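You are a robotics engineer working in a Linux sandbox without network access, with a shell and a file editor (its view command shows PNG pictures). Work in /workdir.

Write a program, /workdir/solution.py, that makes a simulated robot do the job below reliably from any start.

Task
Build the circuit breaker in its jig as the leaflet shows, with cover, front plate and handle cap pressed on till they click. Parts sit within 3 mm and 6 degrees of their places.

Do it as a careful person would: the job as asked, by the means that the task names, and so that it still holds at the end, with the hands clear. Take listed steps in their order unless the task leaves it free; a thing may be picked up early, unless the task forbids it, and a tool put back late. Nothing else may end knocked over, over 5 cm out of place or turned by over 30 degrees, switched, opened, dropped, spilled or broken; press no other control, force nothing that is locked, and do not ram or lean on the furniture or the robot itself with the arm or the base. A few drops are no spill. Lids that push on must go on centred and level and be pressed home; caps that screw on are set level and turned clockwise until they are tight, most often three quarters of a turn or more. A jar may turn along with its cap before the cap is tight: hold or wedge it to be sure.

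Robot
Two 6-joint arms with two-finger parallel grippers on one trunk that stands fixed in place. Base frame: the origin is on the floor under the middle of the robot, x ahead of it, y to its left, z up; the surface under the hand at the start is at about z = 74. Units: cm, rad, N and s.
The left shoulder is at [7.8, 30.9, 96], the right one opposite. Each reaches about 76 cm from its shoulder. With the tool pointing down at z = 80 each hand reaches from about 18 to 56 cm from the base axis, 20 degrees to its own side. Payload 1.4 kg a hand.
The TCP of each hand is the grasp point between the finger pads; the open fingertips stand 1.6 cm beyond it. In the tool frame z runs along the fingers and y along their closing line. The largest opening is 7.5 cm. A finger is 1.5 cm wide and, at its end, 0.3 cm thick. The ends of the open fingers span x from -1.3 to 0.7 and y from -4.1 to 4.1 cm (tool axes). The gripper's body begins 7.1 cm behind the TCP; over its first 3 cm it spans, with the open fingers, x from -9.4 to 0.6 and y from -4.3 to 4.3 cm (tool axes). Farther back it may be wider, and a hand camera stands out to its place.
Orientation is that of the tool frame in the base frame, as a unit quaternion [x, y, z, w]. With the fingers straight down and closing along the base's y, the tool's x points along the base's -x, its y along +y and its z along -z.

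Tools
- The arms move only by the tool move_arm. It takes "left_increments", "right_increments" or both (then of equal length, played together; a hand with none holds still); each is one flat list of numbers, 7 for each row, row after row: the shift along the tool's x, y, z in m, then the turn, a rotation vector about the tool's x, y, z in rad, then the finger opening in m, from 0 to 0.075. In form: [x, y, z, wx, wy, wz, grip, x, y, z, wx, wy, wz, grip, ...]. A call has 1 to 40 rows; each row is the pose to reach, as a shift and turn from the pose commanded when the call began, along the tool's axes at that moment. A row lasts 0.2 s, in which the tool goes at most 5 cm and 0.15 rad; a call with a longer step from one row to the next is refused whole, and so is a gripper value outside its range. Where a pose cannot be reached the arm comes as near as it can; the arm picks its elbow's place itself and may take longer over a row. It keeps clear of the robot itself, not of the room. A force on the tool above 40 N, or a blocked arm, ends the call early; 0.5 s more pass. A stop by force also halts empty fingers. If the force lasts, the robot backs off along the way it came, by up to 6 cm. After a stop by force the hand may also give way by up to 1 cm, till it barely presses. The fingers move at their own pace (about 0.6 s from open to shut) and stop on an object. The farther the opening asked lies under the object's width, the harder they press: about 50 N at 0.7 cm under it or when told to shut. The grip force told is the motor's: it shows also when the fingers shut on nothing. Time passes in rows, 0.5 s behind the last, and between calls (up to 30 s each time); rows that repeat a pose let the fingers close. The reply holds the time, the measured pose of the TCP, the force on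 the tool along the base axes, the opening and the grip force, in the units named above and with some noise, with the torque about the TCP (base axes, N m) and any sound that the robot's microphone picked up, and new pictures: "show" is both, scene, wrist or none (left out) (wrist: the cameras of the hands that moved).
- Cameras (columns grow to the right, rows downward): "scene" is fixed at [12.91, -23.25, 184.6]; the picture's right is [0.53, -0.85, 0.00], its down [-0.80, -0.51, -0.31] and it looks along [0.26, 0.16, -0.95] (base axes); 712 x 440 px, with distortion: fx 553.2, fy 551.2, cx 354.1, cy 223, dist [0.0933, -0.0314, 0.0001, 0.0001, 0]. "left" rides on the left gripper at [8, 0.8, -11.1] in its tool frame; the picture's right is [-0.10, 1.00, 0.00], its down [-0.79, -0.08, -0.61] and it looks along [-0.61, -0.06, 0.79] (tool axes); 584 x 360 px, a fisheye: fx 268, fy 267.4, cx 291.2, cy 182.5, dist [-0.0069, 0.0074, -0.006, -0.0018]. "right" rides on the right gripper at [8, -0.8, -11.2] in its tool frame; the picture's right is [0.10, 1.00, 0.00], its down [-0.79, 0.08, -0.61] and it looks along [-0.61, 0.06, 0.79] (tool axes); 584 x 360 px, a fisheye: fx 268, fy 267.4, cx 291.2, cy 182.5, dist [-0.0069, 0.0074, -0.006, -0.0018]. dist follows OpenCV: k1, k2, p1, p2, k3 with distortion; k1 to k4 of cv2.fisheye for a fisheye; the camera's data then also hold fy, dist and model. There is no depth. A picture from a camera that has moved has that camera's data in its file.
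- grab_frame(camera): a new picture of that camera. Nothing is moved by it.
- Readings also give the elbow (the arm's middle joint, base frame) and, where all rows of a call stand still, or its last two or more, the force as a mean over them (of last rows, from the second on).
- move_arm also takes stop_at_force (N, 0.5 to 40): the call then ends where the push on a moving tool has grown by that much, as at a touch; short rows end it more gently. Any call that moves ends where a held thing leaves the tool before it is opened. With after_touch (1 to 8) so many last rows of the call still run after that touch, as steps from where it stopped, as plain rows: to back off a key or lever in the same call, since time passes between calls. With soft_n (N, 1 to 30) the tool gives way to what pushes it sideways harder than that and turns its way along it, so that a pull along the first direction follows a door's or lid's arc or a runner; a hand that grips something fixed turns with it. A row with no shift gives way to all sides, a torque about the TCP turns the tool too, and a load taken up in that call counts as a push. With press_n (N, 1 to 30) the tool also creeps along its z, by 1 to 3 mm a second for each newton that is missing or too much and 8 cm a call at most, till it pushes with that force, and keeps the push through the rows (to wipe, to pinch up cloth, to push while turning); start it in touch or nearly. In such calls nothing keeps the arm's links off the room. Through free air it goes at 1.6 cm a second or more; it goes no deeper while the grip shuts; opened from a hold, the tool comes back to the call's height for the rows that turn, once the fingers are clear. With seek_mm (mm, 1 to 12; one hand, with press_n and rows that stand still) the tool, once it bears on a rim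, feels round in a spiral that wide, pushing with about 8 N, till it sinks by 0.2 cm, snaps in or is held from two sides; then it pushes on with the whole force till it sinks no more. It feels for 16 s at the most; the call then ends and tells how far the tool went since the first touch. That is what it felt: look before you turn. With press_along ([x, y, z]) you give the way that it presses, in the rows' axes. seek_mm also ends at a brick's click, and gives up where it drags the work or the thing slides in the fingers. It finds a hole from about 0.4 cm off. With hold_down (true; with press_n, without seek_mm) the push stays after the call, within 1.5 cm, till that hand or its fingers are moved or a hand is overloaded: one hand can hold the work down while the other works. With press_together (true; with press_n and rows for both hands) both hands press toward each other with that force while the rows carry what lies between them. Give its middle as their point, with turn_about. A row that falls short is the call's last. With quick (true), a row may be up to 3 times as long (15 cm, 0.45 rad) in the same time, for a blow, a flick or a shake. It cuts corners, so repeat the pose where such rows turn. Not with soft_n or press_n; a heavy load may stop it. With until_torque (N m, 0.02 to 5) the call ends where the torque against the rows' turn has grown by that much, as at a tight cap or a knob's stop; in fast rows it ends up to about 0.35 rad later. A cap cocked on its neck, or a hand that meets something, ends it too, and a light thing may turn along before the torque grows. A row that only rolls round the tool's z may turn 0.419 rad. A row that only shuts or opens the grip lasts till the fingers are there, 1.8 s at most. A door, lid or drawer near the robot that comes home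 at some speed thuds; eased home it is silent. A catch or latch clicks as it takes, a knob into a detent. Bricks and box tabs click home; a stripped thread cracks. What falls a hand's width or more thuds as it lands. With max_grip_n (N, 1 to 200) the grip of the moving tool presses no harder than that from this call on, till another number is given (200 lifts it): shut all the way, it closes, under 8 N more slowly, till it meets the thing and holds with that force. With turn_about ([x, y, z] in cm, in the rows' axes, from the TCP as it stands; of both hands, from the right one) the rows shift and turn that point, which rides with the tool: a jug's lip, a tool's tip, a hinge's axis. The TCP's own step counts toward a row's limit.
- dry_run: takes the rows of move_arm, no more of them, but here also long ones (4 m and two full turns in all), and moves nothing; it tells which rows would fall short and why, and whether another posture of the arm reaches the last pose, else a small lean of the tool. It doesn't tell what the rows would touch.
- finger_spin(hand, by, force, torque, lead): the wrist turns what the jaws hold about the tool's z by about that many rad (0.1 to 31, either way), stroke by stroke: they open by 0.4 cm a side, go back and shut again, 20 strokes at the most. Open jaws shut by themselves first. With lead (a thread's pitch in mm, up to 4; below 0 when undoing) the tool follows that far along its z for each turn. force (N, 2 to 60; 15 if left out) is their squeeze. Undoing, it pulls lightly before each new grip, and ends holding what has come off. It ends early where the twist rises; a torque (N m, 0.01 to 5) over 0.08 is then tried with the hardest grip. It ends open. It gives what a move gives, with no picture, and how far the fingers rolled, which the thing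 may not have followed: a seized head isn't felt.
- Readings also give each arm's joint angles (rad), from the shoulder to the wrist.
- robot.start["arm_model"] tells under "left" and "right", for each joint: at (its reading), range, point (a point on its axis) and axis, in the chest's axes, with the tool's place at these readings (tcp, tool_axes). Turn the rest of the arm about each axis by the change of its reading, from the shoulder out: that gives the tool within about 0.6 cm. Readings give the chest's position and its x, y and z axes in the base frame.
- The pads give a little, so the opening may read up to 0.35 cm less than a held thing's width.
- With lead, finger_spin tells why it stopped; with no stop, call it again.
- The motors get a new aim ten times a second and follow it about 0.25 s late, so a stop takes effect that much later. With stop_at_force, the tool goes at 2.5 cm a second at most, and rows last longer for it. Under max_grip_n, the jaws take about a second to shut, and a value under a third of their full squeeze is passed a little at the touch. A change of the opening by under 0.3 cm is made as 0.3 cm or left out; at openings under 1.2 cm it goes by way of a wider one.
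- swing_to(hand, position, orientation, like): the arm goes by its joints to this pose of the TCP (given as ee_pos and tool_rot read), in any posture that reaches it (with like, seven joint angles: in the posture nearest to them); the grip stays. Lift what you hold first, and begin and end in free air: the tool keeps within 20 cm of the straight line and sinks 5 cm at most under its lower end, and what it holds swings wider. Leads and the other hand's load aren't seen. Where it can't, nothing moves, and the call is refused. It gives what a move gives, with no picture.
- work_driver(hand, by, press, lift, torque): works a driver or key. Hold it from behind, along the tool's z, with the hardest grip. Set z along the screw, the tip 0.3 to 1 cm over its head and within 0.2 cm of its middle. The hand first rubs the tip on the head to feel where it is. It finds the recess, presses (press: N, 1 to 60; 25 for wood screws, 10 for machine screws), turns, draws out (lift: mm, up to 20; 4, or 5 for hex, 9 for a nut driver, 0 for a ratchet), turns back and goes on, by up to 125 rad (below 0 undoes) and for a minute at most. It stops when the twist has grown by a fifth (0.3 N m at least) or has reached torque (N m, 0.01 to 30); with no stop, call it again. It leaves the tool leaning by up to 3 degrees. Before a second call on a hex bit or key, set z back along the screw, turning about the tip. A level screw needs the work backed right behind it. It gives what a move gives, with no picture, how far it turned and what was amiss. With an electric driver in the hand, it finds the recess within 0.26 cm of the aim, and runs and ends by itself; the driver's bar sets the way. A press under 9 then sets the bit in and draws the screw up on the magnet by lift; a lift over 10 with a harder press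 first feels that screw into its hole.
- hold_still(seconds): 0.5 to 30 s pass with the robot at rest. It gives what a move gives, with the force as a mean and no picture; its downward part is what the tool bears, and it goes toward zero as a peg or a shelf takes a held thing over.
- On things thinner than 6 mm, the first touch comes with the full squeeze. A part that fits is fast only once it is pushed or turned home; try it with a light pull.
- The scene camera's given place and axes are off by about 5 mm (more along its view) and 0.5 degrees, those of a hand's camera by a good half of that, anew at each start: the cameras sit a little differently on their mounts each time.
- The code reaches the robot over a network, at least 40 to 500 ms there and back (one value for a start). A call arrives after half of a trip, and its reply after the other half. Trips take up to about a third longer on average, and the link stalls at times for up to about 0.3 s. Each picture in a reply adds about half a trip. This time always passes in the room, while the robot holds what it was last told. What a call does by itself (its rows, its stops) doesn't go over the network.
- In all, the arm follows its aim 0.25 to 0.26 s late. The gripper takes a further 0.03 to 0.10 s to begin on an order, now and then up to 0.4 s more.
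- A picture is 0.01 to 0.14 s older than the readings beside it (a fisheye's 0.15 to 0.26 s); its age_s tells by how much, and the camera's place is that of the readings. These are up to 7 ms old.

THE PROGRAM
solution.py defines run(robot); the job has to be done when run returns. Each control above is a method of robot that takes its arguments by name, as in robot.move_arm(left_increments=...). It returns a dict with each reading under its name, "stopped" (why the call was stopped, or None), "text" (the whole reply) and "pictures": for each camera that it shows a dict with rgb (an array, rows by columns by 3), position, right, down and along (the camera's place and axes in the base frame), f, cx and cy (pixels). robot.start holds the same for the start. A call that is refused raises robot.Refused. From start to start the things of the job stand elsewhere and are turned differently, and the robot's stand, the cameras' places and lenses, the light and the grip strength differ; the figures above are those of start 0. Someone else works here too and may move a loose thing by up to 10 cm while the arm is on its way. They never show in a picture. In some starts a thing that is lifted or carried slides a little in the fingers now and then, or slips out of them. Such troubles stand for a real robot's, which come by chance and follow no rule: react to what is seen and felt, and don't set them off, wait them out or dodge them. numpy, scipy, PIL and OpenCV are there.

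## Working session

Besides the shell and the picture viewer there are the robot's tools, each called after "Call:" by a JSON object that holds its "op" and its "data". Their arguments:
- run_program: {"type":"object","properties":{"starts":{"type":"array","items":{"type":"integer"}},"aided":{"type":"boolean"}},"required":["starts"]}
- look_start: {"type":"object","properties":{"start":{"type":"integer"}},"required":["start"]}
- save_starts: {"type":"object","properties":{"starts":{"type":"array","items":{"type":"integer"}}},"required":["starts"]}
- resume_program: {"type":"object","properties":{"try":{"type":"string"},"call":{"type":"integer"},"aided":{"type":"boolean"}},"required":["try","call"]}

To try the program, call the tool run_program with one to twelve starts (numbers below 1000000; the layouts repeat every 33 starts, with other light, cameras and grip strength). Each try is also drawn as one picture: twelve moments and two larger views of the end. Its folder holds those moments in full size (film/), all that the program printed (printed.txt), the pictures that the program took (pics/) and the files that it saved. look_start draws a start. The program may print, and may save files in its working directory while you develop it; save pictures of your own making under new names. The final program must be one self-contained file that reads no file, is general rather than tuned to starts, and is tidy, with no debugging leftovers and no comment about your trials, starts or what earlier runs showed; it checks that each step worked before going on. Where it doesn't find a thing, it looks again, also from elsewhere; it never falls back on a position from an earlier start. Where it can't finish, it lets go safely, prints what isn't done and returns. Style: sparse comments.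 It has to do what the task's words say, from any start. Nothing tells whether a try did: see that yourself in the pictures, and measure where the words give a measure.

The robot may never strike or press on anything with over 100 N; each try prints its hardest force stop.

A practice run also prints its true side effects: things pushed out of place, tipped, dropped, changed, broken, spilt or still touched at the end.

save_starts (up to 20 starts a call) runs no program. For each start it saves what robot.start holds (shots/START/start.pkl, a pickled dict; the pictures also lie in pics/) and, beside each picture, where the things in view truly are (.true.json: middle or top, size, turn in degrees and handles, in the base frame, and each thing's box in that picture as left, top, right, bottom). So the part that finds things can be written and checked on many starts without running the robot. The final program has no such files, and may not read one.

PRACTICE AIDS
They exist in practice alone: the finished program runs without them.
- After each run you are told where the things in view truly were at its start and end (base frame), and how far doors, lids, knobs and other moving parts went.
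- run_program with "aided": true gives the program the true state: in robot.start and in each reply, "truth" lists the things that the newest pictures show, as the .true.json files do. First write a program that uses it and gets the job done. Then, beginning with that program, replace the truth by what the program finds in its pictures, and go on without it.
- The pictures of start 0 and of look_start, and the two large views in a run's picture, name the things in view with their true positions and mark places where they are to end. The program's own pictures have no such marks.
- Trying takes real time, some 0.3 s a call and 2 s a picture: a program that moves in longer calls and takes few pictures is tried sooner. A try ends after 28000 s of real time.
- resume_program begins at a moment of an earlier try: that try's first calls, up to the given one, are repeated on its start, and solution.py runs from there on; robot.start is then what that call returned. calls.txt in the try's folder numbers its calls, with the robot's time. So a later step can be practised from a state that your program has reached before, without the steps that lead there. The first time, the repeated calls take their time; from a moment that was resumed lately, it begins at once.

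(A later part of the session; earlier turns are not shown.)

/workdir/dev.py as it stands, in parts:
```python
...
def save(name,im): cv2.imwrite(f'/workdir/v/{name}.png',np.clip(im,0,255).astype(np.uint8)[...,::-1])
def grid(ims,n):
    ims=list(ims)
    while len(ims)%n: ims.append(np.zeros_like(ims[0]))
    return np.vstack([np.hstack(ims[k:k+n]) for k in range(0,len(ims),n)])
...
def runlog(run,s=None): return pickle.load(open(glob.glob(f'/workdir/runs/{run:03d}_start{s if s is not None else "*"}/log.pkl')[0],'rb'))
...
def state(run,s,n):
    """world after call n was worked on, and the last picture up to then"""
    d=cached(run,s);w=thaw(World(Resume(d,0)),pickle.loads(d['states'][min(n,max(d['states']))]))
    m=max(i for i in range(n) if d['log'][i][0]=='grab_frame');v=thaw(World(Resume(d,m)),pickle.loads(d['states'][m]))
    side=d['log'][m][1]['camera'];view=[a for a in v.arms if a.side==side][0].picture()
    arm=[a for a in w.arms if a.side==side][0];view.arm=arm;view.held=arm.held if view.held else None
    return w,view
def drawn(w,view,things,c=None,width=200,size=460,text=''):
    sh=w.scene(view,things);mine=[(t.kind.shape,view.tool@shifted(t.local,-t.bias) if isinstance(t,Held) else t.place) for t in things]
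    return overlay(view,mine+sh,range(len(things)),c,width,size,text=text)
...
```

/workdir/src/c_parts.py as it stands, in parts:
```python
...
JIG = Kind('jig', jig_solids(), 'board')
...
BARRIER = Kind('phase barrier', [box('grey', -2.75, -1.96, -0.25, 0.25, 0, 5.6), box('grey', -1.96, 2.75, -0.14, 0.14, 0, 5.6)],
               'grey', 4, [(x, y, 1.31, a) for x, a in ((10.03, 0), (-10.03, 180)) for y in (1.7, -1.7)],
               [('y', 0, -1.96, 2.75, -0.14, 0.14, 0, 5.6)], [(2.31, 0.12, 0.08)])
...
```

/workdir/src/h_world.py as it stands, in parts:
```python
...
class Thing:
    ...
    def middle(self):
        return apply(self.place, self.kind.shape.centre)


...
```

```bash
cd /workdir && cat dev.py devlog.py only.py build.sh ed.py py; ls runs
```

```text
import pickle,sys,os,glob,json,time
for f in sorted(glob.glob('/workdir/src/*.py')): exec(compile(open(f).read(),f,'exec'))
exec(compile(open('/workdir/devlog.py').read(),'devlog.py','exec'));LOUD=True
np.set_printoptions(precision=2,suppress=True,linewidth=170)
def load(run): return pickle.load(open(glob.glob(f'/workdir/runs/{run:03d}_*/log.pkl')[0],'rb'))
def pic(l): return list(l['pictures'].values())[0]
def start(i): return pickle.load(open(f'/workdir/shots/{i}/start.pkl','rb'))
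def save(name,im): cv2.imwrite(f'/workdir/v/{name}.png',np.clip(im,0,255).astype(np.uint8)[...,::-1])
def grid(ims,n):
    ims=list(ims)
    while len(ims)%n: ims.append(np.zeros_like(ims[0]))
    return np.vstack([np.hstack(ims[k:k+n]) for k in range(0,len(ims),n)])
def overlay(view,things,ks=None,c=None,w=160,size=460,gamma=.75,text='',reach=2):
    ks=range(len(things)) if ks is None else ks
    if c is None: c=view.pixels(apply(things[ks[0]][1],things[ks[0]][0].centre))[0]
    s=size/w;o=np.array(c)-w/2
    M=np.array([[s,0,-o[0]*s],[0,s,-o[1]*s]])
    im=cv2.warpAffine(view.rgb,M,(size,size),flags=cv2.INTER_CUBIC)
    im=np.ascontiguousarray((np.clip(im/255,0,1)**gamma*255).astype(np.uint8))
    for k in ks:
        if not len(things[k][0].marks): continue
        ol=Outline(view,things,k);off,wt,_=ol.measure(things[k][1],reach)
        uv=(view.pixels(apply(things[k][1],ol.marks))-o)*s
        for u,f,ww in zip(uv,off,wt):
            cv2.circle(im,(int(u[0]*16),int(u[1]*16)),16,(255,0,255) if ww==0 or abs(f)>1 else (0,255,255),-1,cv2.LINE_AA,4)
    cv2.putText(im,str(text),(3,14),0,.5,(255,255,0),1)
    return im
def plot(series,w=320,h=240,title='',line=True):
    im=np.full((h,w,3),255,np.uint8);X=np.concatenate([np.asarray(s[0],float) for s in series]);Y=np.concatenate([np.asarray(s[1],float) for s in series])
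    x0,x1,y0,y1=X.min(),X.max()+1e-9,Y.min(),Y.max()+1e-9
    f=lambda x,y:(int(35+(x-x0)/(x1-x0)*(w-45)),int(h-20-(y-y0)/(y1-y0)*(h-40)))
    if y0<0<y1: cv2.line(im,f(x0,0),f(x1,0),(190,190,190))
    if x0<0<x1: cv2.line(im,f(0,y0),f(0,y1),(190,190,190))
    for (x,y),c in zip(series,[(0,0,220),(220,0,0),(0,150,0),(200,120,0),(150,0,150),(0,0,0)]*5):
        p=[f(a,b) for a,b in zip(x,y)]
        for a,b in zip(p,p[1:]):
            if line: cv2.line(im,a,b,tuple((k+400)//3 for k in c),1,cv2.LINE_AA)
        for a in p: cv2.circle(im,a,2,c,-1)
    for t,p in ((f'{y1:.3g}',(0,22)),(f'{y0:.3g}',(0,h-20)),(f'{x0:.3g}',(30,h-4)),(f'{x1:.3g}',(w-40,h-4)),(title,(60,12))): cv2.putText(im,t,p,0,.4,(0,0,0))
    return im
def runlog(run,s=None): return pickle.load(open(glob.glob(f'/workdir/runs/{run:03d}_start{s if s is not None else "*"}/log.pkl')[0],'rb'))
class Replay:
    class Refused(Exception): pass
    def __init__(s,d): s.start=d['start'];s.log=d['log'];s.n=0
    def __getattr__(s,name):
        def call(**kw):
            if s.n>=len(s.log): raise SystemExit('log ends')
            n,k,r=s.log[s.n];s.n+=1
            assert n==name,(s.n,n,name)
            return r
        return call
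def truth(s):
    T={}
    for c in ('scene','left','right'):
        j=json.load(open(f'/workdir/shots/{s%33}/pics/000_{c}.true.json'));j=j if isinstance(j,list) else j.get('things',j)
        for t in j: T[(t['name'],tuple(t['centre']))]=t
    return list(T.values())
def surveyed(f,fn=None):
    d=pickle.load(open(f+'/log.pkl','rb'));G=[r for n,k,r in d['log'] if n=='grab_frame']
    class R:
        start=d['start']
        def grab_frame(s,camera): return G.pop(0)
    w=World(R());w.look=lambda arm,*a:[arm.picture()] if G and arm.side in G[0]['pictures'] else []
    return w,(fn or survey)(w)
class Resume(Replay):
    def __init__(s,d,n): Replay.__init__(s,d);s.n=n
def at(run,s,n):
    """world as of the last mark at or before call n, with a replaying robot"""
    d=runlog(run,s);m=max(k for k in d['marks'] if k<=n);r=Resume(d,m);w=thaw(World(r),d['marks'][m][1]);return w,r,d['marks'][m][0]

@functools.lru_cache(4)
def cached(run,s): return runlog(run,s)
def state(run,s,n):
    """world after call n was worked on, and the last picture up to then"""
    d=cached(run,s);w=thaw(World(Resume(d,0)),pickle.loads(d['states'][min(n,max(d['states']))]))
    m=max(i for i in range(n) if d['log'][i][0]=='grab_frame');v=thaw(World(Resume(d,m)),pickle.loads(d['states'][m]))
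    side=d['log'][m][1]['camera'];view=[a for a in v.arms if a.side==side][0].picture()
    arm=[a for a in w.arms if a.side==side][0];view.arm=arm;view.held=arm.held if view.held else None
    return w,view
def drawn(w,view,things,c=None,width=200,size=460,text=''):
    sh=w.scene(view,things);mine=[(t.kind.shape,view.tool@shifted(t.local,-t.bias) if isinstance(t,Held) else t.place) for t in things]
    return overlay(view,mine+sh,range(len(things)),c,width,size,text=text)
def commands(run,s):
    """per move: (n, side, joint commands of the rows, q before, q after, force)"""
    d=cached(run,s);st=d['start'];out=[];C={h:Chain(st,h) for h in('left','right')}
    rd=lambda r,h:pose(r[h+'_ee_pos'],Rotation.from_quat(r[h+'_tool_rot']).as_matrix())
    T={h:rd(st,h) for h in C};Q={h:C[h].inverse(T[h]) for h in C}
    for n,(name,kw,r) in enumerate(d['log']):
        if name!='move_arm': continue
        h='left' if 'left_increments' in kw else 'right';R=np.reshape(kw[h+'_increments'],(-1,7))
        P=np.array([T[h]]+[T[h]@pose(x[:3]*100,rot(x[3:6])) for x in R]);q=C[h].inverse(rd(r,h))
        out.append((n+1,h,C[h].inverse(P),Q[h],q,np.array(r[h+'_wrist_force'])));Q[h]=q
        T[h]=rd(r,h) if r['stopped'] or 'out of reach' in r['text'] else P[-1]
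    return out
import re
def pecks(run,s):
    """(n, kind, seat, off(6), z commanded, force, last of its round)"""
    out=[];L=open('/workdir/runs/%03d_start%d/say.txt'%(run,s)).read().split('\n');K={k.name:k for k in ORDER}
    for i,l in enumerate(L):
        m=re.match(r'\d+ ([a-z ]+) \[([^\]]*)\] \w+ \[',l)
        if m and m[1] in K: kind=K[m[1]];p=np.array(m[2].split(),float);seat=min(kind.seats,key=lambda t:norm(t[:3,3]-p))
        if ' peck ' in l:
            v=[np.array(x.split(),float) for x in re.findall(r'\[([^\]]*)\]',l)]
            out.append((int(l.split()[0]),kind,seat,np.r_[v[1],np.radians(v[2])],float(re.search(r'\] (-?[\d.]+) \[',l)[1]),v[3],' peck ' not in L[i+1]))
    return out
def world_at(run,s,n):
    d=cached(run,s);return thaw(World(Resume(d,0)),pickle.loads(d['states'][min(n,max(d['states']))]))


import pickle, time, traceback, sys, os
np.set_printoptions(precision=2,suppress=True,linewidth=170)
LINES=[];WORLDS=[]
_init=World.__init__
def _new(w,r): _init(w,r);WORLDS.append(w)
World.__init__=_new
def say(*a):
    LINES.append('%d '%(len(TAP.log) if 'TAP' in globals() else 0)+' '.join(map(str,a)))
    if a[0] in('TROUBLE','   DOES NOT SIT') and not globals().get('LOUD'): print(LINES[-1])
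    if globals().get('LOUD'): print(LINES[-1])
def describe(w,p):
    g=p.grasp;a=p.thing.place@g;b=(w.all(JIG)[0].place@p.goal if p.drop is not None else p.goal)@g
    return '%s %s %s%s%.0f/%.0f%s=%.1f'%(p.thing.kind.name[:4],p.thing.middle[:2].round(),p.arm.side[0].upper(),'xy'[int(abs(g[1,1])>.5)],tilt(a@DOWN),tilt(b@DOWN),'>%s'%p.goal[:2,3].round() if p.drop is None else 'd%.1f'%p.drop if p.drop>0 else '',p.cost)+(' then '+describe(w,p.onward) if p.onward else '')
class Tap:
    def __init__(s, robot): s.r=robot;s.start=robot.start;s.Refused=robot.Refused;s.log=[];s.extra={};s.marks={};s.states={}
    def __getattr__(s, name):
        def call(**kw):
            if WORLDS: s.states[len(s.log)]=pickle.dumps(freeze(WORLDS[-1],True))
            r=getattr(s.r,name)(**kw);s.log.append((name,kw,dict(r)));return r
        return call
    def dump(s):
        pickle.dump(dict(start=dict(s.start),log=s.log,extra=s.extra,marks=s.marks,states=s.states),open('log.pkl','wb'));open('say.txt','w').write('\n'.join(LINES)+'\n')
def freeze(w,light=False):
    things=list({id(t):t for t in w.things+[s.thing for s in w.sightings]+[t.host for t in w.things if t.host]}.values())
    ix=lambda t:[id(x) for x in things].index(id(t))
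    return dict(things=[(t.kind.name,t.local.copy(),ix(t.host) if t.host else None,t in w.things,{k:v for k,v in vars(t).items() if k not in('kind','local','host')}) for t in things],
        arms=[{k:(v if k!='held' or not v else (v.kind.name,{k:x for k,x in vars(v).items() if k not in('kind','look','mask')})) for k,v in vars(a).items() if k not in('robot','chain')} for a in w.arms],
        sightings=[(w.arms.index(s.arm),ix(s.thing),{k:v for k,v in vars(s).items() if k not in('arm','thing')}) for s in w.sightings if not light],
        more={k:v for k,v in vars(w).items() if k not in('arms','things','sightings')})
def thaw(w,d):
    K={k.name:k for k in globals().values() if isinstance(k,Kind) and k is not FULL_RACK}
    T=[Thing(K[n],l) for n,l,*_ in d['things']]
    for t,(_,_,h,_,m) in zip(T,d['things']): t.host=None if h is None else T[h];vars(t).update(m)
    w.things=[t for t,x in zip(T,d['things']) if x[3]];w.sightings=[]
    for a,v in zip(w.arms,d['arms']):
        vars(a).update(v)
        if 'command' not in v: a.command=a.chain.forward(a.q+a.lag)
        if a.held: n,m=a.held;a.held=Held.__new__(Held);vars(a.held).update(m);a.held.kind=K[n]
    for a,t,v in d['sightings']:
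        s=Sighting.__new__(Sighting);vars(s).update(v);s.arm,s.thing=w.arms[a],T[t];w.sightings.append(s)
    vars(w).update(d['more']);return w
def mark(w,tag):
    say('MARK',*tag)
    if 'TAP' in globals(): TAP.marks[len(TAP.log)]=(tag,pickle.loads(pickle.dumps(freeze(w))))
if 'run' in globals():
  _run=run
  def run(robot):
    global TAP
    TAP=Tap(robot);t0=time.time();c0=time.process_time()
    if robot.start.get('time_s',9)>1:
        f,n=open('/workdir/resume.txt').read().split();n=int(n)
        d=pickle.load(open('/workdir/runs/%s/log.pkl'%f,'rb'));print('resumed',f,n)
        TAP.start=d['start'];TAP.log=d['log'][:n];TAP.marks={k:v for k,v in d['marks'].items() if k<=n};TAP.states={k:v for k,v in d.get('states',{}).items() if k<=n}
        globals()['take_stock']=lambda w:thaw(w,d['marks'][n][1])
    try: _run(TAP)
    except Exception: traceback.print_exc(limit=-3,file=sys.stdout)
    print('calls',len(TAP.log),'pictures',sum(n=='grab_frame' for n,_,_ in TAP.log),'real',round(time.time()-t0),'cpu',round(time.process_time()-c0))
    TAP.dump()

def open_steps(world):
    return [(BARRIER, seat) for seat in BARRIER.seats if not world.all(JIG) or not world.occupant(BARRIER, seat)]
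_stock=take_stock
def take_stock(world):
    _stock(world)
    if 42.5<world.jig.middle[0]<47.5:
        plan=next_move(world,BARRIER,BARRIER.seats[2]);fetch(world,plan,False);arm=plan.arm
        spot=[s for s in free_spots(COVER,world.relief())+free_spots(BARRIER,world.relief()) if s[1]>0][0]
        world.travel(arm,shifted(arm.tool,spot+EZ*12-arm.tool[:3,3]));arm.held=None;arm.set_grip(3)
        say('DROPPED at',spot);look_again(world,spot)
        things=world.loose();say([(t.kind.name,t.middle,tilt(t.place)) for t in things if t.kind is BARRIER])
        global next_move_0
        next_move_0=next_move
        globals()['next_move']=lambda w,k,s: plan_move(w,[t for t in w.loose() if t.kind is BARRIER],s) if any(t.kind is BARRIER for t in w.loose()) else next_move_0(w,k,s)
#!/bin/bash
cd /workdir; cat src/*.py "$@" > solution.py
def sub(f,a,b,n=1):
    f='/workdir/'+(f if '.' in f else __import__('glob').glob('/workdir/src/%s_*.py'%f)[0][9:])
    s=open(f).read();assert a in s,(f,a);open(f,'w').write(s.replace(a,b) if n==0 else s.replace(a,b,n))
def between(f,a,b,new):
    f='/workdir/'+(f if '.' in f else __import__('glob').glob('/workdir/src/%s_*.py'%f)[0][9:])
    s=open(f).read();i=s.index(a);j=s.index(b,i+1) if b else len(s);open(f,'w').write(s[:i]+new+s[j:])
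#!/bin/bash
cd /workdir; export OMP_NUM_THREADS=1 OPENBLAS_NUM_THREADS=1; cat > q_tmp$$.py; (echo "from dev import *"; cat q_tmp$$.py) > q_$$.py; rm q_tmp$$.py; python q_$$.py "$@"; mv q_$$.py /tmp/last_q.py
002_start1
004_start0
005_start0
006_start0
007_start37
008_start37
009_start37
010_start13
010_start2
010_start31
011_start15
011_start20
011_start23
011_start26
011_start32
011_start5
011_start7
011_start9
012_start15
012_start26
013_start15
013_start26
014_start15
014_start26
014_start5
014_start7
015_start15
015_start26
015_start5
015_start7
016_start38
016_start40
016_start48
016_start59
017_start13
017_start2
017_start5
017_start9
```

```bash
cd /workdir && cat runs/017_start5/say.txt | cut -c1-190
```

```text
34 MARK phase barrier 0
34 phase barrier [10.03  1.7   1.31] phas [36. 13.] Ry20/20=1.1
37    rehearsed [0.03 0.03 0.05]
38    sight 0.65+0.62 [ 0.05 -0.7   0.03] 0.3
39    at [-0.05 -0.05 -0.05] [ 0.33 -0.15  0.02] [ 1.6 -0.2  0.7]
40    grip 0.16 of 0.28
41    held 0.50 [ 0.03 -0.02 -0.02] [-0.04  0.01 -0.06] bias 0.05
43    rehearsed [-0.05  0.05 -0.06]
44    still 0.24 of 0.42
44    hand 0.56 [-0.14 -0.   -0.17] [-0.12 -0.69  0.01] moved 0.23
44    jig 0.77 652 [-0.08 -0.15 -0.34] [ 0.1   0.54 -0.12]
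45    peck [ 0.01 -0.04  2.46] [-0.04 -0.01 -0.03] 1.41 [0.4 0.4 7.2] False
45    aim [-0. -0.] through 0.00 drop 0.00
46    still 0.78 of 0.78
46    jig 0.75 698 [-0.07 -0.17 -0.42] [ 0.23  0.67 -0.11]
47    peck [-0.04 -0.04  1.46] [ 0.02  0.16 -0.02] 1.41 [-0.9  0.7  1.2] False
48    peck [-0.   -0.02  0.42] [ 0.01  0.06 -0.02] -0.90 [-0.5 -0.3  9.5] False
48    aim [-0.12 -0.  ] through 0.96 drop 0.00
48    end [-0.19 -0.19  0.05]
52    jig 0.79 696 [-0.07 -0.16 -0.17] [ 0.26  0.38 -0.13]
52    sits 0.52 [0.42 0.03 0.  ] [ 0.79 -0.8   0.08] by size 0.37
54    jig 0.77 542 [-0.16  0.07 -0.18] [0.11 0.2  0.13]
54    sits 0.59 [-0.05 -0.04 -0.  ] [-0.04  2.12 -0.28] by size -0.02
54 MARK phase barrier 0
54 phase barrier [10.03 -1.7   1.31] phas [38. 13.] Ry20/20=1.5
56    rehearsed [-0.16 -0.18 -0.45]
57    sight 0.65+0.64 [ 0.15 -0.54  0.15] 0.2
58    at [-0.3  -0.18 -0.51] [ 0.29 -0.42 -0.13] [0.  0.6 0.7]
59    at [-0.14 -0.12 -0.14] [ 0.3  -0.24 -0.05] [0.  1.1 0.3]
60    grip 0.38 of 0.28
61    held 0.37 [ 0. -0. -0.] [-0.02  0.01  0.05] bias -0.00
63    rehearsed [-0.04 -0.08 -0.24]
64    still 0.53 of 0.58
64    hand 0.52 [ 0.03 -0.01 -0.04] [0.24 0.37 0.29] moved 0.03
64    jig 0.77 707 [-0.02 -0.17 -0.2 ] [-0.07  0.41 -0.27]
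65    peck [-0.07 -0.03  1.42] [-0.11 -0.02 -0.1 ] 1.41 [-0.1  0.4  1.6] False
66    peck [-0.06 -0.01 -0.02] [-0.02 -0.12  0.03] -0.90 [-0.9  1.   5.5] False
66    aim [-0. -0.] through 0.99 drop 0.00
66    end [-0.09 -0.18 -0.22]
70    jig 0.81 758 [-0.02 -0.03 -0.11] [-0.08  0.31 -0.12]
70    sits 0.54 [0.   0.01 0.01] [-0.14  1.62  0.84] by size 0.11
70 MARK phase barrier 0
70 phase barrier [-10.03   1.7    1.31] phas [44. 13.] Ly20/20=2.9
73    rehearsed [-0.   -0.16  0.12]
74    sight 0.69+0.69 [ 0.07 -0.35  0.11] 0.0
75    at [-0.1   0.1   0.11] [-0.18  0.04  0.08] [-0.6  0.8  0. ]
76    grip 0.34 of 0.28
77    held 0.57 [ 0.02 -0.   -0.02] [ 0.  0. -0.] bias 0.05
80    rehearsed [-0.13  0.07 -0.14]
81    still 0.89 of 0.89
81    jig 0.84 748 [-0.05  0.04  0.18] [-0.45  0.12 -0.3 ]
82    peck [-0.06  0.1   1.6 ] [0.04 0.09 0.07] 1.41 [0.1 0.1 1.1] False
83    peck [-0.12 -0.    0.  ] [-0.06  0.45  0.08] -0.90 [-0.2 -0.3  4.5] False
83    aim [-0. -0.] through 0.99 drop 0.00
83    end [-0.16  0.04  0.18]
87    jig 0.82 773 [-0.27  0.02  0.23] [-0.49  0.07 -0.03]
87    sits 1.00 [ 0.04 -0.01  0.02] [-1.23  1.51  0.34] by size 0.05
87 MARK phase barrier 0
87 phase barrier [-10.03  -1.7    1.31] phas [41. 13.] Ly45/45>[38. -7.]=8.3 then phas [41. 13.] Ry40/40=0.0
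89    rehearsed [ 0.12 -0.02  0.12]
90    sight 0.46+0.79 [ 0.09 -0.03  0.01] 0.4
91    at [-0.13  0.02  0.06] [ 0.2  -0.01  0.03] [0.2 0.  1.7]
92    grip 0.16 of 0.28
93    held 0.65 [-0.24 -0.03  0.18] [ 0.03 -0.05  0.01] bias 0.02
97    still 0.12 of 0.44
97    hand 0.68 [ 0.03 -0.02 -0.57] [  0.07 -18.54  -0.01] moved 1.71
99    rehearsed [ 0.03 -0.04 -0.13]
100    sight 0.43+0.42 [-0.04 -0.    0.  ] -3.2
102 TROUBLE the phase barrier is not where it was
102 MARK phase barrier 1
102 phase barrier [-10.03  -1.7    1.31] phas [41. 13.] Ly45/45>[38. -7.]=8.3 then phas [38. -6.] Ry22/40=0.0
107    still 0.53 of 0.53
109    rehearsed [ 0.03 -0.12  0.06]
110    sight 0.47+0.62 [ 0.1  -0.51  0.03] -0.8
111    at [0.08 0.04 0.03] [ 0.08 -0.04  0.1 ] [0.1 1.1 0.6]
112    grip 0.37 of 0.28
113    held 0.00 [ 0. -0.  0.] [0. 0. 0.] bias 0.01
119    rehearsed [ 0.01  0.06 -0.02]
120    still 0.16 of 0.25
120    hand 0.44 [-0.05 -0.05  0.11] [ 0.01  0.17 -0.05] moved 0.06
120    jig 0.78 344 [ 0.25  0.09 -0.15] [-0.08 -0.2  -0.2 ]
121    peck [ 0.14 -0.43  1.5 ] [-0.49 -0.26 -0.71] 1.41 [-0.7  1.1  1.4] False
122    peck [ 0.38 -0.33  0.71] [-0.61 -1.11 -0.76] -0.90 [-1.7  0.9  6.2] False
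122    aim [-0. -0.] through 0.00 drop 0.00
123    still 0.15 of 0.19
123    hand 0.61 [-0.43 -0.04  0.44] [-0.12  0.03  0.1 ] moved 0.11
123    jig 0.84 333 [ 0.21  0.18 -0.26] [ 0.14 -0.2   0.02]
124    peck [ 0.17 -0.32  1.56] [-0.88 -0.38 -0.7 ] 1.41 [-0.2  0.   0.7] False
125    peck [ 0.37 -0.28  0.18] [-0.92 -0.89 -0.59] -0.90 [-0.2  0.1  5.2] False
125    aim [-0. -0.] through 0.08 drop 0.00
126    peck [ 0.09 -0.22  1.55] [-0.86 -0.24 -0.44] 1.41 [-0.6  0.   0.9] False
127    peck [ 0.39 -0.15  0.22] [-0.78 -1.25 -0.66] -0.90 [-0.7  0.   4.9] False
127    aim [-0. -0.] through 0.68 drop 0.00
128    peck [ 0.14 -0.02  1.45] [-0.19 -0.13 -0.19] 1.41 [-0.5  0.3  1.1] False
129    peck [ 0.16 -0.02  0.2 ] [-0.36 -0.42 -0.38] -0.90 [-1.4  0.1  5.2] False
129    aim [ 0.4 -0.2] through 0.46 drop 0.00
130    still 0.95 of 0.95
130    jig 0.84 325 [ 0.23  0.15 -0.25] [-0.1  -0.22 -0.06]
131    peck [-0.   -0.04  1.46] [-0.38 -0.12 -0.18] 1.41 [-1.2  0.5  0.2] False
132    peck [-0.   -0.03  0.19] [-0.45 -0.15 -0.33] -0.90 [-0.4  0.9  5.4] False
132    aim [ 0.4 -0.2] through 0.66 drop 0.00
133    peck [ 0.   -0.07  1.47] [-0.34 -0.23 -0.29] 1.41 [ 0.2  0.4 -0.1] False
134    peck [ 0.06 -0.05  0.21] [-0.23 -0.4  -0.25] -0.90 [-1.8  0.3  5.8] False
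134    aim [ 0.4 -0.2] through 0.81 drop 0.00
135    peck [ 0.01 -0.03  1.48] [-0.57 -0.12 -0.37] 1.41 [-0.2  0.4  0. ] False
136    peck [ 0.09 -0.04  0.21] [-0.56 -0.51 -0.37] -0.90 [-1.6  0.3  5.1] False
136    aim [ 0.4 -0.2] through 0.90 drop 0.00
137    still 0.96 of 0.96
137    jig 0.84 333 [ 0.22  0.16 -0.24] [-0.05 -0.19 -0.08]
138    peck [ 0.12 -0.05  1.47] [-0.45 -0.39 -0.33] 1.41 [-0.4 -0.3  0.7] False
139    peck [ 0.21 -0.03  0.22] [-0.4  -0.89 -0.44] -0.90 [-1.2  0.4  5.1] False
139    aim [ 0.4 -0.2] through 0.29 drop 0.00
140    peck [ 0.05 -0.03  1.51] [-0.3  -0.24 -0.39] 1.41 [ 0.1  0.6 -0.1] False
141    peck [ 0.06 -0.01  0.21] [-0.37 -0.53 -0.54] -0.90 [-1.3  0.   5.8] False
141    aim [ 0.4 -0.2] through 0.66 drop 0.00
142    peck [-0.02 -0.02  1.5 ] [-0.34 -0.24 -0.28] 1.41 [ 0.3 -0.4  1.6] False
143    peck [ 0.04 -0.03  0.23] [-0.33 -0.53 -0.29] -0.90 [0.2 0.  6. ] False
143    aim [ 0.4 -0.2] through 0.85 drop 0.00
144    still 0.95 of 0.95
144    jig 0.85 335 [ 0.22  0.12 -0.25] [-0.05 -0.24 -0.05]
145    peck [-0.03 -0.01  1.46] [-0.37 -0.22 -0.19] 1.41 [ 0.2 -0.1  0.3] False
146    peck [0.13 0.02 0.24] [-0.33 -0.62 -0.3 ] -0.90 [-1.1 -0.3  5. ] False
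146    aim [ 0.4 -0.2] through 0.87 drop 0.00
147    peck [0.05 0.07 1.32] [-0.05 -0.12 -0.07] 1.41 [-1.3 -0.2  1.1] False
148    peck [0.07 0.04 0.21] [-0.15 -0.25 -0.11] -0.90 [-1.6  0.   5.7] False
148    aim [ 0.4 -0.2] through 0.95 drop 0.00
148    end [ 0.7  -0.03 -0.02]
152    jig 0.80 270 [ 0.2   0.1  -0.06] [-0.1  -0.05 -0.12]
152    sits 0.40 [-0.06 -0.22 -0.01] [-1.77 -0.76  0.24] by size 0.09
154    jig 0.73 944 [-0.16 -0.02 -0.04] [0.06 0.18 0.11]
154    sits 0.31 [0.28 0.1  0.02] [-2.55  0.98 -2.48] by size -0.11
156    jig 0.70 999 [-0.2   0.02 -0.17] [-0.34 -0.04 -0.11]
156    sits 0.14 [-0.13 -0.06  0.04] [ 0.22 -1.02  0.66] by size 0.03
158    jig 0.71 1074 [-0.12 -0.08 -0.11] [-0.2   0.08  0.15]
158    sits 0.10 [-0.18 -0.28 -0.01] [-2.74 -0.95 -0.15] by size 0.02
160    DOES NOT SIT
163    pressed 8 [-2.   1.   2.3] False
167    jig 0.82 276 [ 0.27 -0.05 -0.06] [-0.01 -0.04  0.05]
167    sits 0.33 [-0.06 -0.12 -0.01] [-0.97 -0.69  0.26] by size 0.05
169    jig 0.73 944 [-0.16 -0.01 -0.02] [0.05 0.17 0.08]
169    sits 0.31 [0.22 0.16 0.02] [-1.79  1.19 -1.9 ] by size -0.09
171    jig 0.70 1013 [-0.23 -0.   -0.19] [-0.33  0.03 -0.11]
171    sits 0.12 [-0.25 -0.07 -0.  ] [-0.02  0.12  0.33] by size 0.08
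173    jig 0.71 1075 [-0.14 -0.07 -0.08] [-0.14  0.06  0.14]
173    sits 0.12 [-0.1  -0.28 -0.01] [-2.89 -1.52 -0.24] by size -0.01
175    DOES NOT SIT
178    pressed 8 [-0.9  0.6  2.4] False
182    jig 0.77 284 [ 0.24 -0.05 -0.05] [-0.11 -0.05  0.04]
182    sits 0.37 [-0.06 -0.08 -0.01] [-0.6  -0.7   0.15] by size 0.05
184    jig 0.73 947 [-0.17 -0.02 -0.01] [0.12 0.19 0.08]
184    sits 0.36 [0.4  0.13 0.05] [-2.31  2.16 -2.59] by size -0.16
186    jig 0.71 1005 [-0.21  0.01 -0.18] [-0.36 -0.01 -0.1 ]
186    sits 0.12 [-0.17 -0.08  0.  ] [ 0.06 -0.06  0.24] by size 0.07
188    jig 0.72 1082 [-0.13 -0.09 -0.08] [-0.22  0.05  0.13]
188    sits 0.11 [-0.2  -0.33  0.  ] [-3.84 -0.26  0.42] by size -0.01
191    at [ 0.02 -0.13 -0.06] [-0.08  0.26 -0.15] [0.9 0.8 2.2]
192    grip 0.35 of 0.28
193    held 0.62 [ 0.09 -0.02  0.1 ] [-0.04  0.01  0.17] bias -0.03
195    rehearsed [ 0.   -0.02 -0.02]
196    still 0.79 of 0.86
196    hand 0.54 [ 0.05 -0.02 -0.02] [ 0.03  0.11 -0.04] moved 0.04
196    jig 0.81 304 [ 0.23  0.11 -0.12] [-0.02 -0.08 -0.13]
197    peck [-0.05  0.01  1.42] [-0.03 -0.01 -0.06] 1.41 [0.3 0.  1.2] False
198    peck [ 0.02 -0.03  0.02] [-0.13 -0.18 -0.11] -0.90 [-0.4  0.3  5.2] False
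198    aim [-0. -0.] through 0.99 drop 0.00
198    end [ 0.25  0.08 -0.1 ]
202    jig 0.82 270 [ 0.26  0.05 -0.02] [-0.05 -0.1  -0.02]
202    sits 0.21 [-0.1   0.18  0.01] [-1.6  -0.85  0.71] by size 0.00
204    jig 0.71 949 [-0.16 -0.02 -0.06] [0.01 0.2  0.06]
204    sits 0.23 [-0.11  0.36  0.  ] [-0.76  0.07  2.9 ] by size 0.01
206    jig 0.68 1001 [-0.21  0.   -0.16] [-0.35 -0.05 -0.14]
206    sits 0.16 [-0.19 -0.08 -0.01] [-0.24  0.39  0.81] by size 0.09
208    jig 0.72 1073 [-0.11 -0.08 -0.07] [-0.13  0.09  0.13]
208    sits 0.12 [-0.22 -0.03  0.  ] [ 0.92 -0.01  2.54] by size 0.12
210    DOES NOT SIT
213    pressed 8 [-2.7  0.6  3. ] False
217    jig 0.81 265 [ 0.21  0.11 -0.02] [-0.07 -0.06 -0.2 ]
217    sits 0.23 [-0.1   0.2   0.02] [-1.78 -0.79  0.84] by size -0.04
219    jig 0.71 944 [-0.16 -0.04 -0.04] [0.07 0.19 0.11]
219    sits 0.27 [-0.19  0.31  0.01] [-1.1  -0.95  3.42] by size 0.04
221    jig 0.71 999 [-0.2   0.01 -0.14] [-0.32  0.01 -0.13]
221    sits 0.13 [-0.15 -0.06  0.01] [ 0.28 -0.23  0.03] by size 0.05
223    jig 0.72 1074 [-0.12 -0.06 -0.08] [-0.18  0.06  0.12]
223    sits 0.13 [-0.19  0.05 -0.06] [-1.61 -3.1   1.49] by size 0.16
225    DOES NOT SIT
228    pressed 8 [-0.6  0.9  4.2] False
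232    jig 0.82 269 [ 0.2   0.09 -0.04] [-0.08 -0.09 -0.25]
232    sits 0.17 [-0.09  0.2   0.02] [-1.8  -0.75  0.88] by size -0.03
234    jig 0.69 942 [-0.17 -0.01 -0.02] [0.1  0.18 0.11]
234    sits 0.17 [-0.04  0.27  0.01] [-2.15 -0.13  1.32] by size -0.02
236    jig 0.70 994 [-0.22  0.02 -0.19] [-0.34  0.01 -0.15]
236    sits 0.15 [-0.17 -0.05 -0.01] [-0.06  0.35  0.66] by size 0.07
238    jig 0.72 1068 [-0.14 -0.08 -0.08] [-0.17  0.11  0.14]
238    sits 0.14 [-0.29  0.03 -0.04] [-1.52 -2.23  1.36] by size 0.18
241    at [ 0.08 -0.    0.07] [-0.07  0.04 -0.14] [0.  0.4 1.5]
242    grip 0.00 of 0.28
243 TROUBLE the fingers missed the phase barrier
```

```bash
cd /workdir && cat runs/017_start13/say.txt | cut -c1-190 | head -120
```

```text
34 MARK phase barrier 0
34 phase barrier [10.03  1.7   1.31] phas [51. 28.] Ly40/40>[38.  7.]=8.5 then phas [51. 28.] Ry45/45=0.0
36    rehearsed [ 0.07 -0.06  0.16]
37    sight 0.71+0.73 [ 0.06 -0.34  0.2 ] 0.4
38    at [0.09 0.07 0.14] [-0.1   0.15 -0.18] [-0.6 -1.3  1.3]
39    grip 0.16 of 0.28
40    held 0.78 [ 0.    0.   -0.08] [ 0.06  0.   -0.01] bias 0.10
44    still 0.84 of 0.84
46    rehearsed [0.1  0.03 0.06]
47    sight 0.30+0.42 [ 0.01 -0.37  0.19] -0.2
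49 TROUBLE the phase barrier is not where it was
49 MARK phase barrier 1
49 phase barrier [10.03  1.7   1.31] phas [51. 28.] Ly40/40>[38.  7.]=8.5 then phas [38.  7.] Ry45/45=0.0
54    still 0.85 of 0.85
56    rehearsed [0.06 0.04 0.07]
57    sight 0.28+0.41 [-0.01 -0.49  0.24] -0.4
59 TROUBLE the phase barrier is not where it was
59 MARK phase barrier 2
59 phase barrier [10.03  1.7   1.31] phas [51. 28.] Ly40/40>[38.  7.]=8.5 then phas [38.  7.] Ry45/45=0.0
64    still 0.85 of 0.85
66    rehearsed [-0.11 -0.04 -0.19]
67    sight 0.31+0.54 [-0.01 -0.12  0.1 ] -0.4
69 TROUBLE the phase barrier is not where it was
69 MARK phase barrier 3
69 phase barrier [10.03  1.7   1.31] phas [51. 28.] Ly40/40>[38.  7.]=8.5 then phas [38.  7.] Ry45/45=0.0
74    still 0.84 of 0.84
76    rehearsed [ 0.1  -0.11  0.03]
77    sight 0.25+0.44 [-0.02 -0.24  0.13] -0.7
79 TROUBLE the phase barrier is not where it was
79 MARK phase barrier 4
79 phase barrier [10.03  1.7   1.31] phas [51. 28.] Ly40/40>[38.  7.]=8.5 then phas [38.  7.] Ry45/45=0.0
84    still 0.85 of 0.85
86    rehearsed [-0.07  0.05  0.1 ]
87    sight 0.22+0.42 [-0.04 -0.4   0.22] 0.4
89 TROUBLE the phase barrier is not where it was
89 MARK phase barrier 5
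89 phase barrier [10.03  1.7   1.31] phas [51. 28.] Ly40/40>[38.  7.]=8.5 then phas [38.  7.] Ry45/45=0.0
94    still 0.85 of 0.85
96    rehearsed [0.06 0.08 0.04]
97    sight 0.34+0.55 [ 0.04 -0.36  0.18] -0.0
99 TROUBLE the phase barrier is not where it was
99 MARK phase barrier 6
99 phase barrier [10.03  1.7   1.31] phas [51. 28.] Ly40/40>[38.  7.]=8.5 then phas [38.  7.] Ry45/45=0.0
104    still 0.85 of 0.85
106    rehearsed [-0.02 -0.1  -0.14]
107    sight 0.32+0.41 [-0.03 -0.1   0.09] 0.5
109 TROUBLE the phase barrier is not where it was
112    rehearsed [-0.05  0.16 -0.25]
113    still 0.90 of 0.90
114    down [-0.21  0.2  -0.6 ] [-0.5  0.   0.6]
116    HEARD thud, thud None
```

```bash
cd /workdir && ./py <<'E'
ims=[]
for n in (93,97,110,113,120,123,152,154,193):
    w,v=state(17,5,n)
    th=[v.held] if v.held else [t for t in w.things if t.kind is BARRIER and (t.host is not None and t.host.kind is JIG and t.middle[0]<35 and t.middle[1]<-20 or t.host is None)]
    try: ims.append(drawn(w,v,th,width=230,text=n))
    except Exception as e: print(n,e)
save('a',grid(ims,3))
E
```

```text
93 range object index out of range
113 range object index out of range
193 range object index out of range
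```

View /workdir/v/a.png

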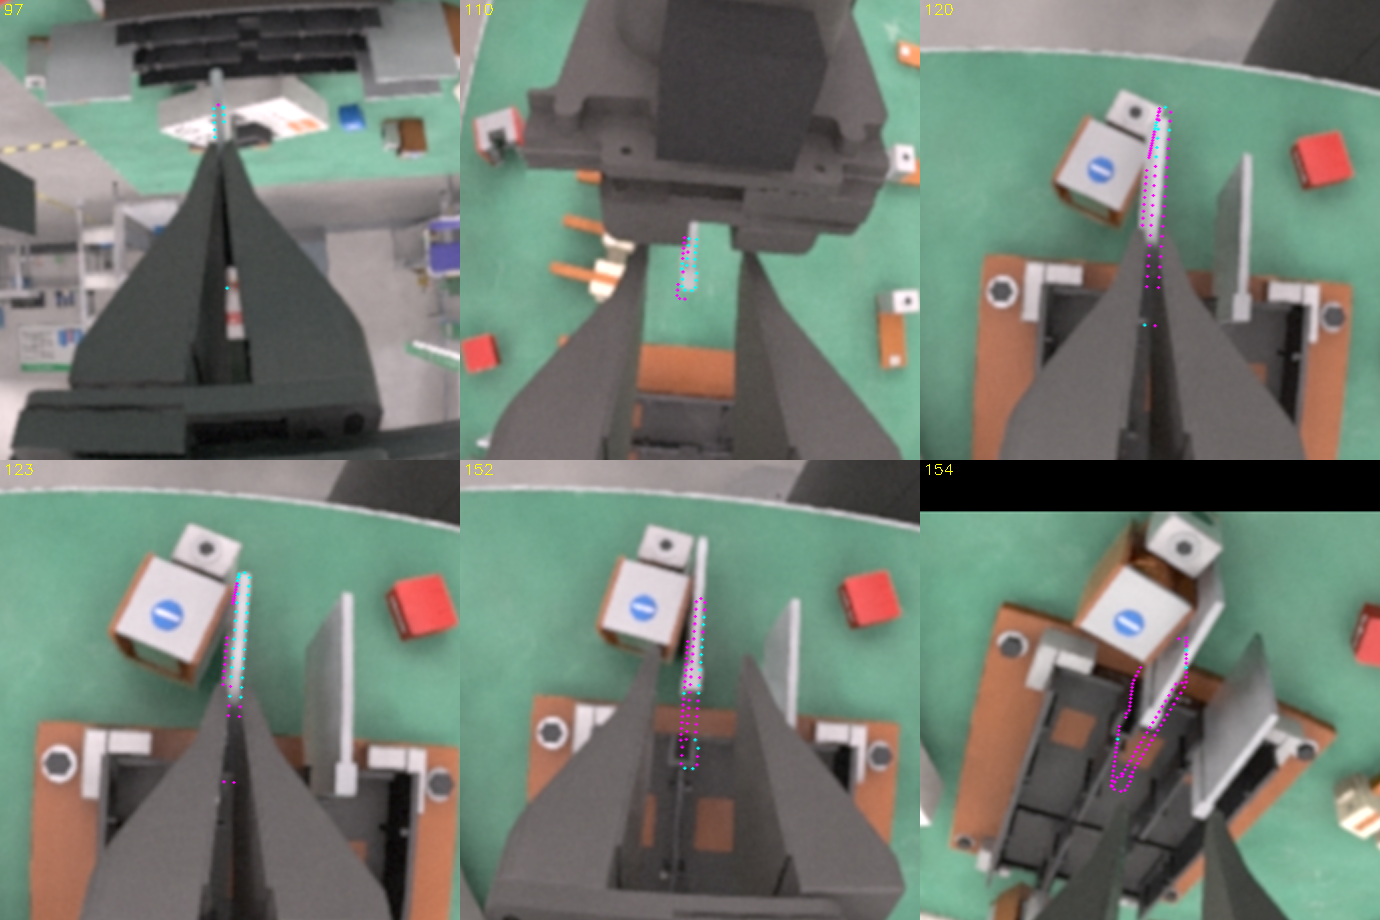

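```bash
cd /workdir && for s in 38 40 48 59; do echo == $s; grep -n "MARK phase" -m1 runs/016_start$s/say.txt; awk '/MARK phase/{f=1} f' runs/016_start$s/say.txt | cut -c1-150 | grep -v "peck\|jig 0\|rehearsed" | head -50; done
```

```text
== 38
558:547 MARK phase barrier 0
547 MARK phase barrier 0
547 phase barrier [10.03  1.7   1.31] phas [36. 13.] Ry20/20=1.1
550    sight 0.32+0.74 [-0.1  -0.3   0.11] 1.8
551    at [-0.08 -0.05 -0.06] [-0.01 -0.27  0.07] [ 0.2 -0.9  0.8]
552    grip 0.18 of 0.28
553    held 0.50 [ 0.18 -0.03 -0.17] [ 0.    0.01 -0.14] bias 0.13
556    hand 0.76 [-0.24  0.02  0.07] [-0.11 -2.02  0.19] moved 0.25
558    aim [-0. -0.] through 0.99 drop 0.00
558    end [ 0.03 -0.14 -0.13]
562    sits 0.81 [0.28 0.05 0.  ] [ 0.89  0.01 -0.28] by size 0.16
562 MARK phase barrier 0
562 phase barrier [10.03 -1.7   1.31] phas [38. 13.] Ry20/20=1.2
565    sight 0.43+0.73 [-0.07 -0.28  0.17] 1.9
566    at [-0.35 -0.02 -0.55] [ 0.36 -0.03 -0.05] [2.5 3.8 1.2]
567    at [-0.23 -0.1  -0.32] [ 0.05 -0.28 -0.31] [-0.2  0.1  1. ]
568    grip 0.15 of 0.28
569    held 0.40 [ 0.14 -0.02 -0.1 ] [ 0.03  0.01 -0.17] bias 0.03
572    hand 0.73 [-0.21  0.02  0.16] [-0.11 -1.57  0.22] moved 0.19
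574    aim [-0. -0.] through 0.99 drop 0.00
574    end [ 0.08 -0.19 -0.17]
578    sits 0.77 [0.32 0.01 0.  ] [ 1.06  0.14 -0.18] by size 0.23
578    DOES NOT SIT
581    pressed 8 [-0.3  0.6  8.3] False
585    sits 0.72 [ 0.25 -0.01  0.  ] [ 1.08  0.37 -0.12] by size 0.20
585 MARK phase barrier 0
585 phase barrier [-10.03   1.7    1.31] phas [44. 13.] Ly20/20=1.7
589    sight 0.45+0.70 [ 0.   -0.07  0.06] 1.6
590    at [ 0.05 -0.04  0.05] [0.11 0.29 0.17] [0.  0.  0.7]
591    grip 0.37 of 0.28
592    held 0.64 [0.07 0.01 0.04] [ 0.02 -0.    0.04] bias -0.00
596    hand 0.71 [ 0.01  0.   -0.03] [ 0.   -0.48  0.  ] moved 0.03
598    aim [-0. -0.] through 0.93 drop 0.00
598    end [-0.33  0.03  0.14]
602    sits 0.52 [-0.05  0.08  0.02] [ 0.84  1.88 -0.08] by size 0.02
602 MARK phase barrier 0
602 phase barrier [-10.03  -1.7    1.31] phas [41. 13.] Ly0/0>[32.  3.]=2.0
605    sight 0.41+0.88 [0.12 0.18 0.08] 1.8
606    at [-0.04 -0.02 -0.01] [-0.04 -0.16  0.09] [0.9 0.1 1.7]
607    grip 0.18 of 0.28
608    held 0.52 [-0.11  0.    0.02] [0.02 0.02 0.  ] bias 0.06
611    hand 0.51 [ 0.   -0.   -0.01] [0.   0.03 0.02] moved 0.00
612    down [ 0.05 -0.04  0.01] [ 0.9 -0.8  5.7]
615 MARK phase barrier 0
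615 phase barrier [-10.03  -1.7    1.31] phas [33.  3.] Ry0/0=0.5
619    sight 0.02+0.30 [-1.63  0.26  0.  ] -1.5
619 TROUBLE the phase barrier is not where it was
619 MARK phase barrier 1
626    still there? phase barrier [32.55  2.97 76.8 ] -0.20
626    looked again; missing []
626 TROUBLE it cannot be taken hold of where it lies
== 40
718:651 MARK phase barrier 0
651 MARK phase barrier 0
651 phase barrier [10.03  1.7   1.31] phas [42. 23.] Ly0/0>[32. 11.]=2.6
655    sight 0.58+0.68 [ 0.03 -0.22  0.03] -0.0
656    at [-0.    0.04 -0.07] [ 0.09  0.08 -0.17] [0.5 0.  0.6]
657    grip 0.16 of 0.28
658    held 0.43 [0.02 0.04 0.02] [-0.03 -0.02  0.02] bias 0.01
661    hand 0.72 [-0.03 -0.    0.02] [ 0.06 -0.71 -0.07] moved 0.05
662    down [0.03 0.02 0.02] [-0.5  0.7  6. ]
665 MARK phase barrier 0
665 phase barrier [10.03  1.7   1.31] phas [32. 11.] Ry20/20=1.2
669    sight -0.31+0.07 [ 0.51 -0.26  0.  ] 1.9
669 TROUBLE the phase barrier is not where it was
669 MARK phase barrier 1
676    still there? phase barrier [32.03 11.02 76.8 ] -0.01
676    looked again; missing []
676 phase barrier [10.03  1.7   1.31] phas [44. 23.] Ly0/0>[44.  5.]=3.3
679    sight 0.55+0.76 [-0.06 -0.23  0.06] -0.0
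680    at [-0.02 -0.01 -0.  ] [ 0.1  -0.   -0.08] [0.  1.1 0.1]
681    grip 0.16 of 0.28
682    held 0.51 [0.06 0.05 0.  ] [-0.   -0.    0.01] bias 0.02
685    hand 0.50 [-0.02  0.   -0.02] [ 0.01 -0.86 -0.04] moved 0.06
686    down [ 0.03 -0.03  0.01] [ 0.2 -0.4  3.9]
689 MARK phase barrier 1
689 phase barrier [10.03  1.7   1.31] phas [44.  5.] Ry20/20=1.8
693    sight -0.25+0.19 [-0.67 -2.72 -0.06] 2.4
693 TROUBLE the phase barrier is not where it was
693 MARK phase barrier 2
700    still there? phase barrier [34.32  9.04 74.2 ] 2.13
700    still there? phase barrier [44.03  4.96 76.8 ] -0.08
700    looked again; missing []
700 phase barrier [10.03  1.7   1.31] phas [47. 23.] Ly0/0>[32. 20.]=3.5
703    sight 0.51+0.81 [-0.08 -0.2   0.09] -0.1
704    at [ 0.02 -0.01 -0.05] [ 0.17 -0.26 -0.11] [0.9 0.7 1.4]
705    grip 0.16 of 0.28
706    held 0.50 [ 0.08  0.05 -0.02] [-0.    0.    0.02] bias 0.02
709    hand 0.54 [-0.04 -0.    0.01] [ 0.03 -0.91 -0.03] moved 0.06
710    down [-0.05 -0.02  0.08] [-1.5  0.8  7.8]
713 MARK phase barrier 2
713 phase barrier [10.03  1.7   1.31] phas [32. 19.] Ry30/30=2.0
717    sight -0.43+0.04 [ 0.5  -0.36 -0.  ] 2.5
717 TROUBLE the phase barrier is not where it was
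717 MARK phase barrier 3
724    still there? phase barrier [34.3   9.07 74.2 ] 2.16
724    still there? phase barrier [32.46 19.47 76.8 ] -0.01
724    looked again; missing []
724 phase barrier [10.03  1.7   1.31] phas [50. 23.] Ly0/0>[26. 14.]=4.0
727    sight 0.56+0.70 [0.01 0.01 0.03] 0.1
728    at [-0.03  0.01  0.02] [-0.1  -0.11 -0.3 ] [ 0.1 -0.1  0.8]
729    grip 0.16 of 0.28
730    held 0.58 [-0.11  0.04  0.  ] [0.04 0.03 0.03] bias -0.03
== 48
== 59
```

```bash
cd /workdir && ls runs/017_start2 runs/017_start2/film; head -30 runs/017_start2/say.txt | cut -c1-170; ./py <<'E'
d=runlog(17,2)
for n in range(36,45):
    name,kw,r=d['log'][n]
    if name=='move_arm':
        print(n+1,len(list(kw.values())[0])//7,r['right_ee_pos'],r['right_wrist_force'],r['right_moment'],r['right_opening'],r['stopped'],r['right_joint angles'])
print(d['log'][41][2]['text'])
E
```

```text
runs/017_start2:
calls.txt
film
film.png
log.pkl
pics
printed.txt
say.txt
solution.py

runs/017_start2/film:
00_0s.png
01_18s.png
02_43s.png
03_65s.png
04_115s.png
05_140s.png
06_167s.png
07_196s.png
08_232s.png
09_279s.png
10_332s.png
11_390s.png
34 MARK phase barrier 0
34 phase barrier [10.03  1.7   1.31] phas [45. 25.] Ry50/50=8.0
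37    rehearsed [ 0.21 -0.07  0.36]
38    sight 0.51+0.58 [ 0.15  0.51 -0.09] 0.3
39    at [0.13 0.04 0.1 ] [ 0.19 -0.17  0.02] [ 0.8 -0.8  1.7]
40    grip 0.37 of 0.28
41    held 0.43 [-0.12  0.02  0.06] [-0.02  0.01  0.1 ] bias 0.32
42    HEARD None stopped in row 7 (right hand): the force on the tool passed its limit at 41 N (the readings are from after the stop); the commanded pose is now the measu
44    rehearsed [-0.46 -0.66  1.02]
45    rehearsed [-0.11 -0.3   0.08]
46    still -0.06 of 0.24
46    hand 0.54 [-0.09  0.   -0.  ] [-0.02 -0.47  0.01] moved 0.10
46    jig 0.69 544 [ 0.07 -0.26 -0.05] [-0.    0.06 -0.26]
47    peck [ 0.36 -0.03  1.91] [-0.09 -0.81 -1.21] 1.41 [0.5 0.3 0.7] False
48    peck [ 0.42 -0.03 -0.02] [-0.08 -1.08 -1.22] -0.90 [-1.7  0.   3.1] False
48    aim [-0. -0.] through 0.83 drop 0.00
49    still 0.35 of 0.35
49    hand 0.46 [-0.05 -0.03 -0.04] [ 0.31 -0.08  0.17] moved 0.07
49    jig 0.55 554 [-0.02 -0.27 -0.05] [-0.18  0.02 -0.63]
50    peck [ 0.02 -0.11  1.58] [-0.36 -0.33 -1.07] 1.41 [0.3 0.4 0.9] False
51    peck [ 0.2  -0.06 -0.07] [-0.15 -0.8  -0.98] -0.90 [-2.1  0.3  4.2] False
51    aim [ 0.36 -0.  ] through 0.95 drop 0.00
51    end [ 0.58 -0.33 -0.12]
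55    jig 0.71 538 [ 0.03 -0.    0.01] [ 0.05  0.05 -0.14]
55    sits 0.94 [ 0.27  0.04 -0.06] [0.5  2.01 0.6 ] by size 0.04
57    jig 0.75 613 [ 0.1  -0.24 -0.12] [-0.07  0.13 -0.15]
57    sits 0.47 [ 0.27  0.02 -0.  ] [ 0.66  0.18 -0.81] by size 0.15
57 MARK phase barrier 0
57 phase barrier [10.03 -1.7   1.31] phas [48. 25.] Ly45/45>[38.  7.]=8.2 then phas [48. 25.] Ry40/40=0.0
60    rehearsed [0.7  0.11 0.03]
37 9 [46.02, 19.3, 84.68] [0.8, 0.6, 1.2] [-0.02, 0.04, -0.03] 2.86 None [0.789, 1.084, 0.0, 0.901, 0.407, 1.042, -0.579]
39 19 [46.19, 22.03, 78.94] [0.8, -0.8, 1.7] [-0.03, 0.01, -0.01] 2.86 None [0.82, 1.306, 0.0, 0.693, 0.38, 1.059, -0.564]
40 2 [45.96, 22.04, 78.81] [-1.7, -2.2, -0.1] [-0.01, 0.71, 0.05] 0.37 None [0.819, 1.307, 0.0, 0.698, 0.374, 1.047, -0.534]
42 19 [46.13, 21.92, 79.1] [-3.6, -3.9, -2.1] [0.04, 0.21, 0.35] 0.37 stopped in row 7 (right hand): the force on the tool passed its limit at 41 N (the readings are from after the stop); the commanded pose is now the measured one [0.824, 1.306, 0.0, 0.681, 0.396, 1.089, -0.489]
43 20 [57.71, -9.03, 85.04] [-1.9, 0.1, 0.7] [0.0, -0.01, 0.01] 0.37 None [0.466, 0.719, 0.0, 1.557, 0.08, 1.937, 0.37]
44 13 [57.69, -9.02, 83.22] [-0.6, 0.5, 0.5] [0.0, 0.08, -0.02] 0.34 None [0.468, 0.75, 0.0, 1.585, 0.019, 1.941, 0.368]
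45 13 [58.04, -8.66, 82.28] [0.3, 1.0, 0.8] [0.02, 0.05, 0.0] 0.34 None [0.466, 0.782, 0.0, 1.573, -0.003, 1.929, 0.367]
time_s: 118.4
left_ee_pos: [21.78, 56.89, 98.13]
left_tool_rot: [-0.511, 0.859, 0.026, 0.013]
left_wrist_force: [0.0, -0.9, -0.7]
left_moment: [-0.02, 0.02, 0.0]
left_opening: 7.51
left_finger_force: 0.1
left_joint angles: [-1.028, 0.278, 0.0, 1.497, 1.319, 1.604, 0.044]
left_elbow: [10.8, 37.9, 121.39]
right_ee_pos: [46.13, 21.92, 79.1]
right_tool_rot: [-0.62, 0.661, 0.278, 0.318]
right_wrist_force: [-3.6, -3.9, -2.1]
right_moment: [0.04, 0.21, 0.35]
right_opening: 0.37
right_finger_force: 55.6
right_joint angles: [0.824, 1.306, 0.0, 0.681, 0.396, 1.089, -0.489]
right_elbow: [24.72, -9.91, 102.92]
right joints allow a turn about the tool's z of: [0.524, -1.571]
chest position: [0.01, -0.01, 95.99]
chest axes: [[1.0, -0.0001, -0.0001], [0.0001, 1.0, -0.0001], [0.0001, 0.0001, 1.0]]
stops so far: 1, the hardest at 41 N
stopped in row 7 (right hand): the force on the tool passed its limit at 41 N (the readings are from after the stop); the commanded pose is now the measured one
```

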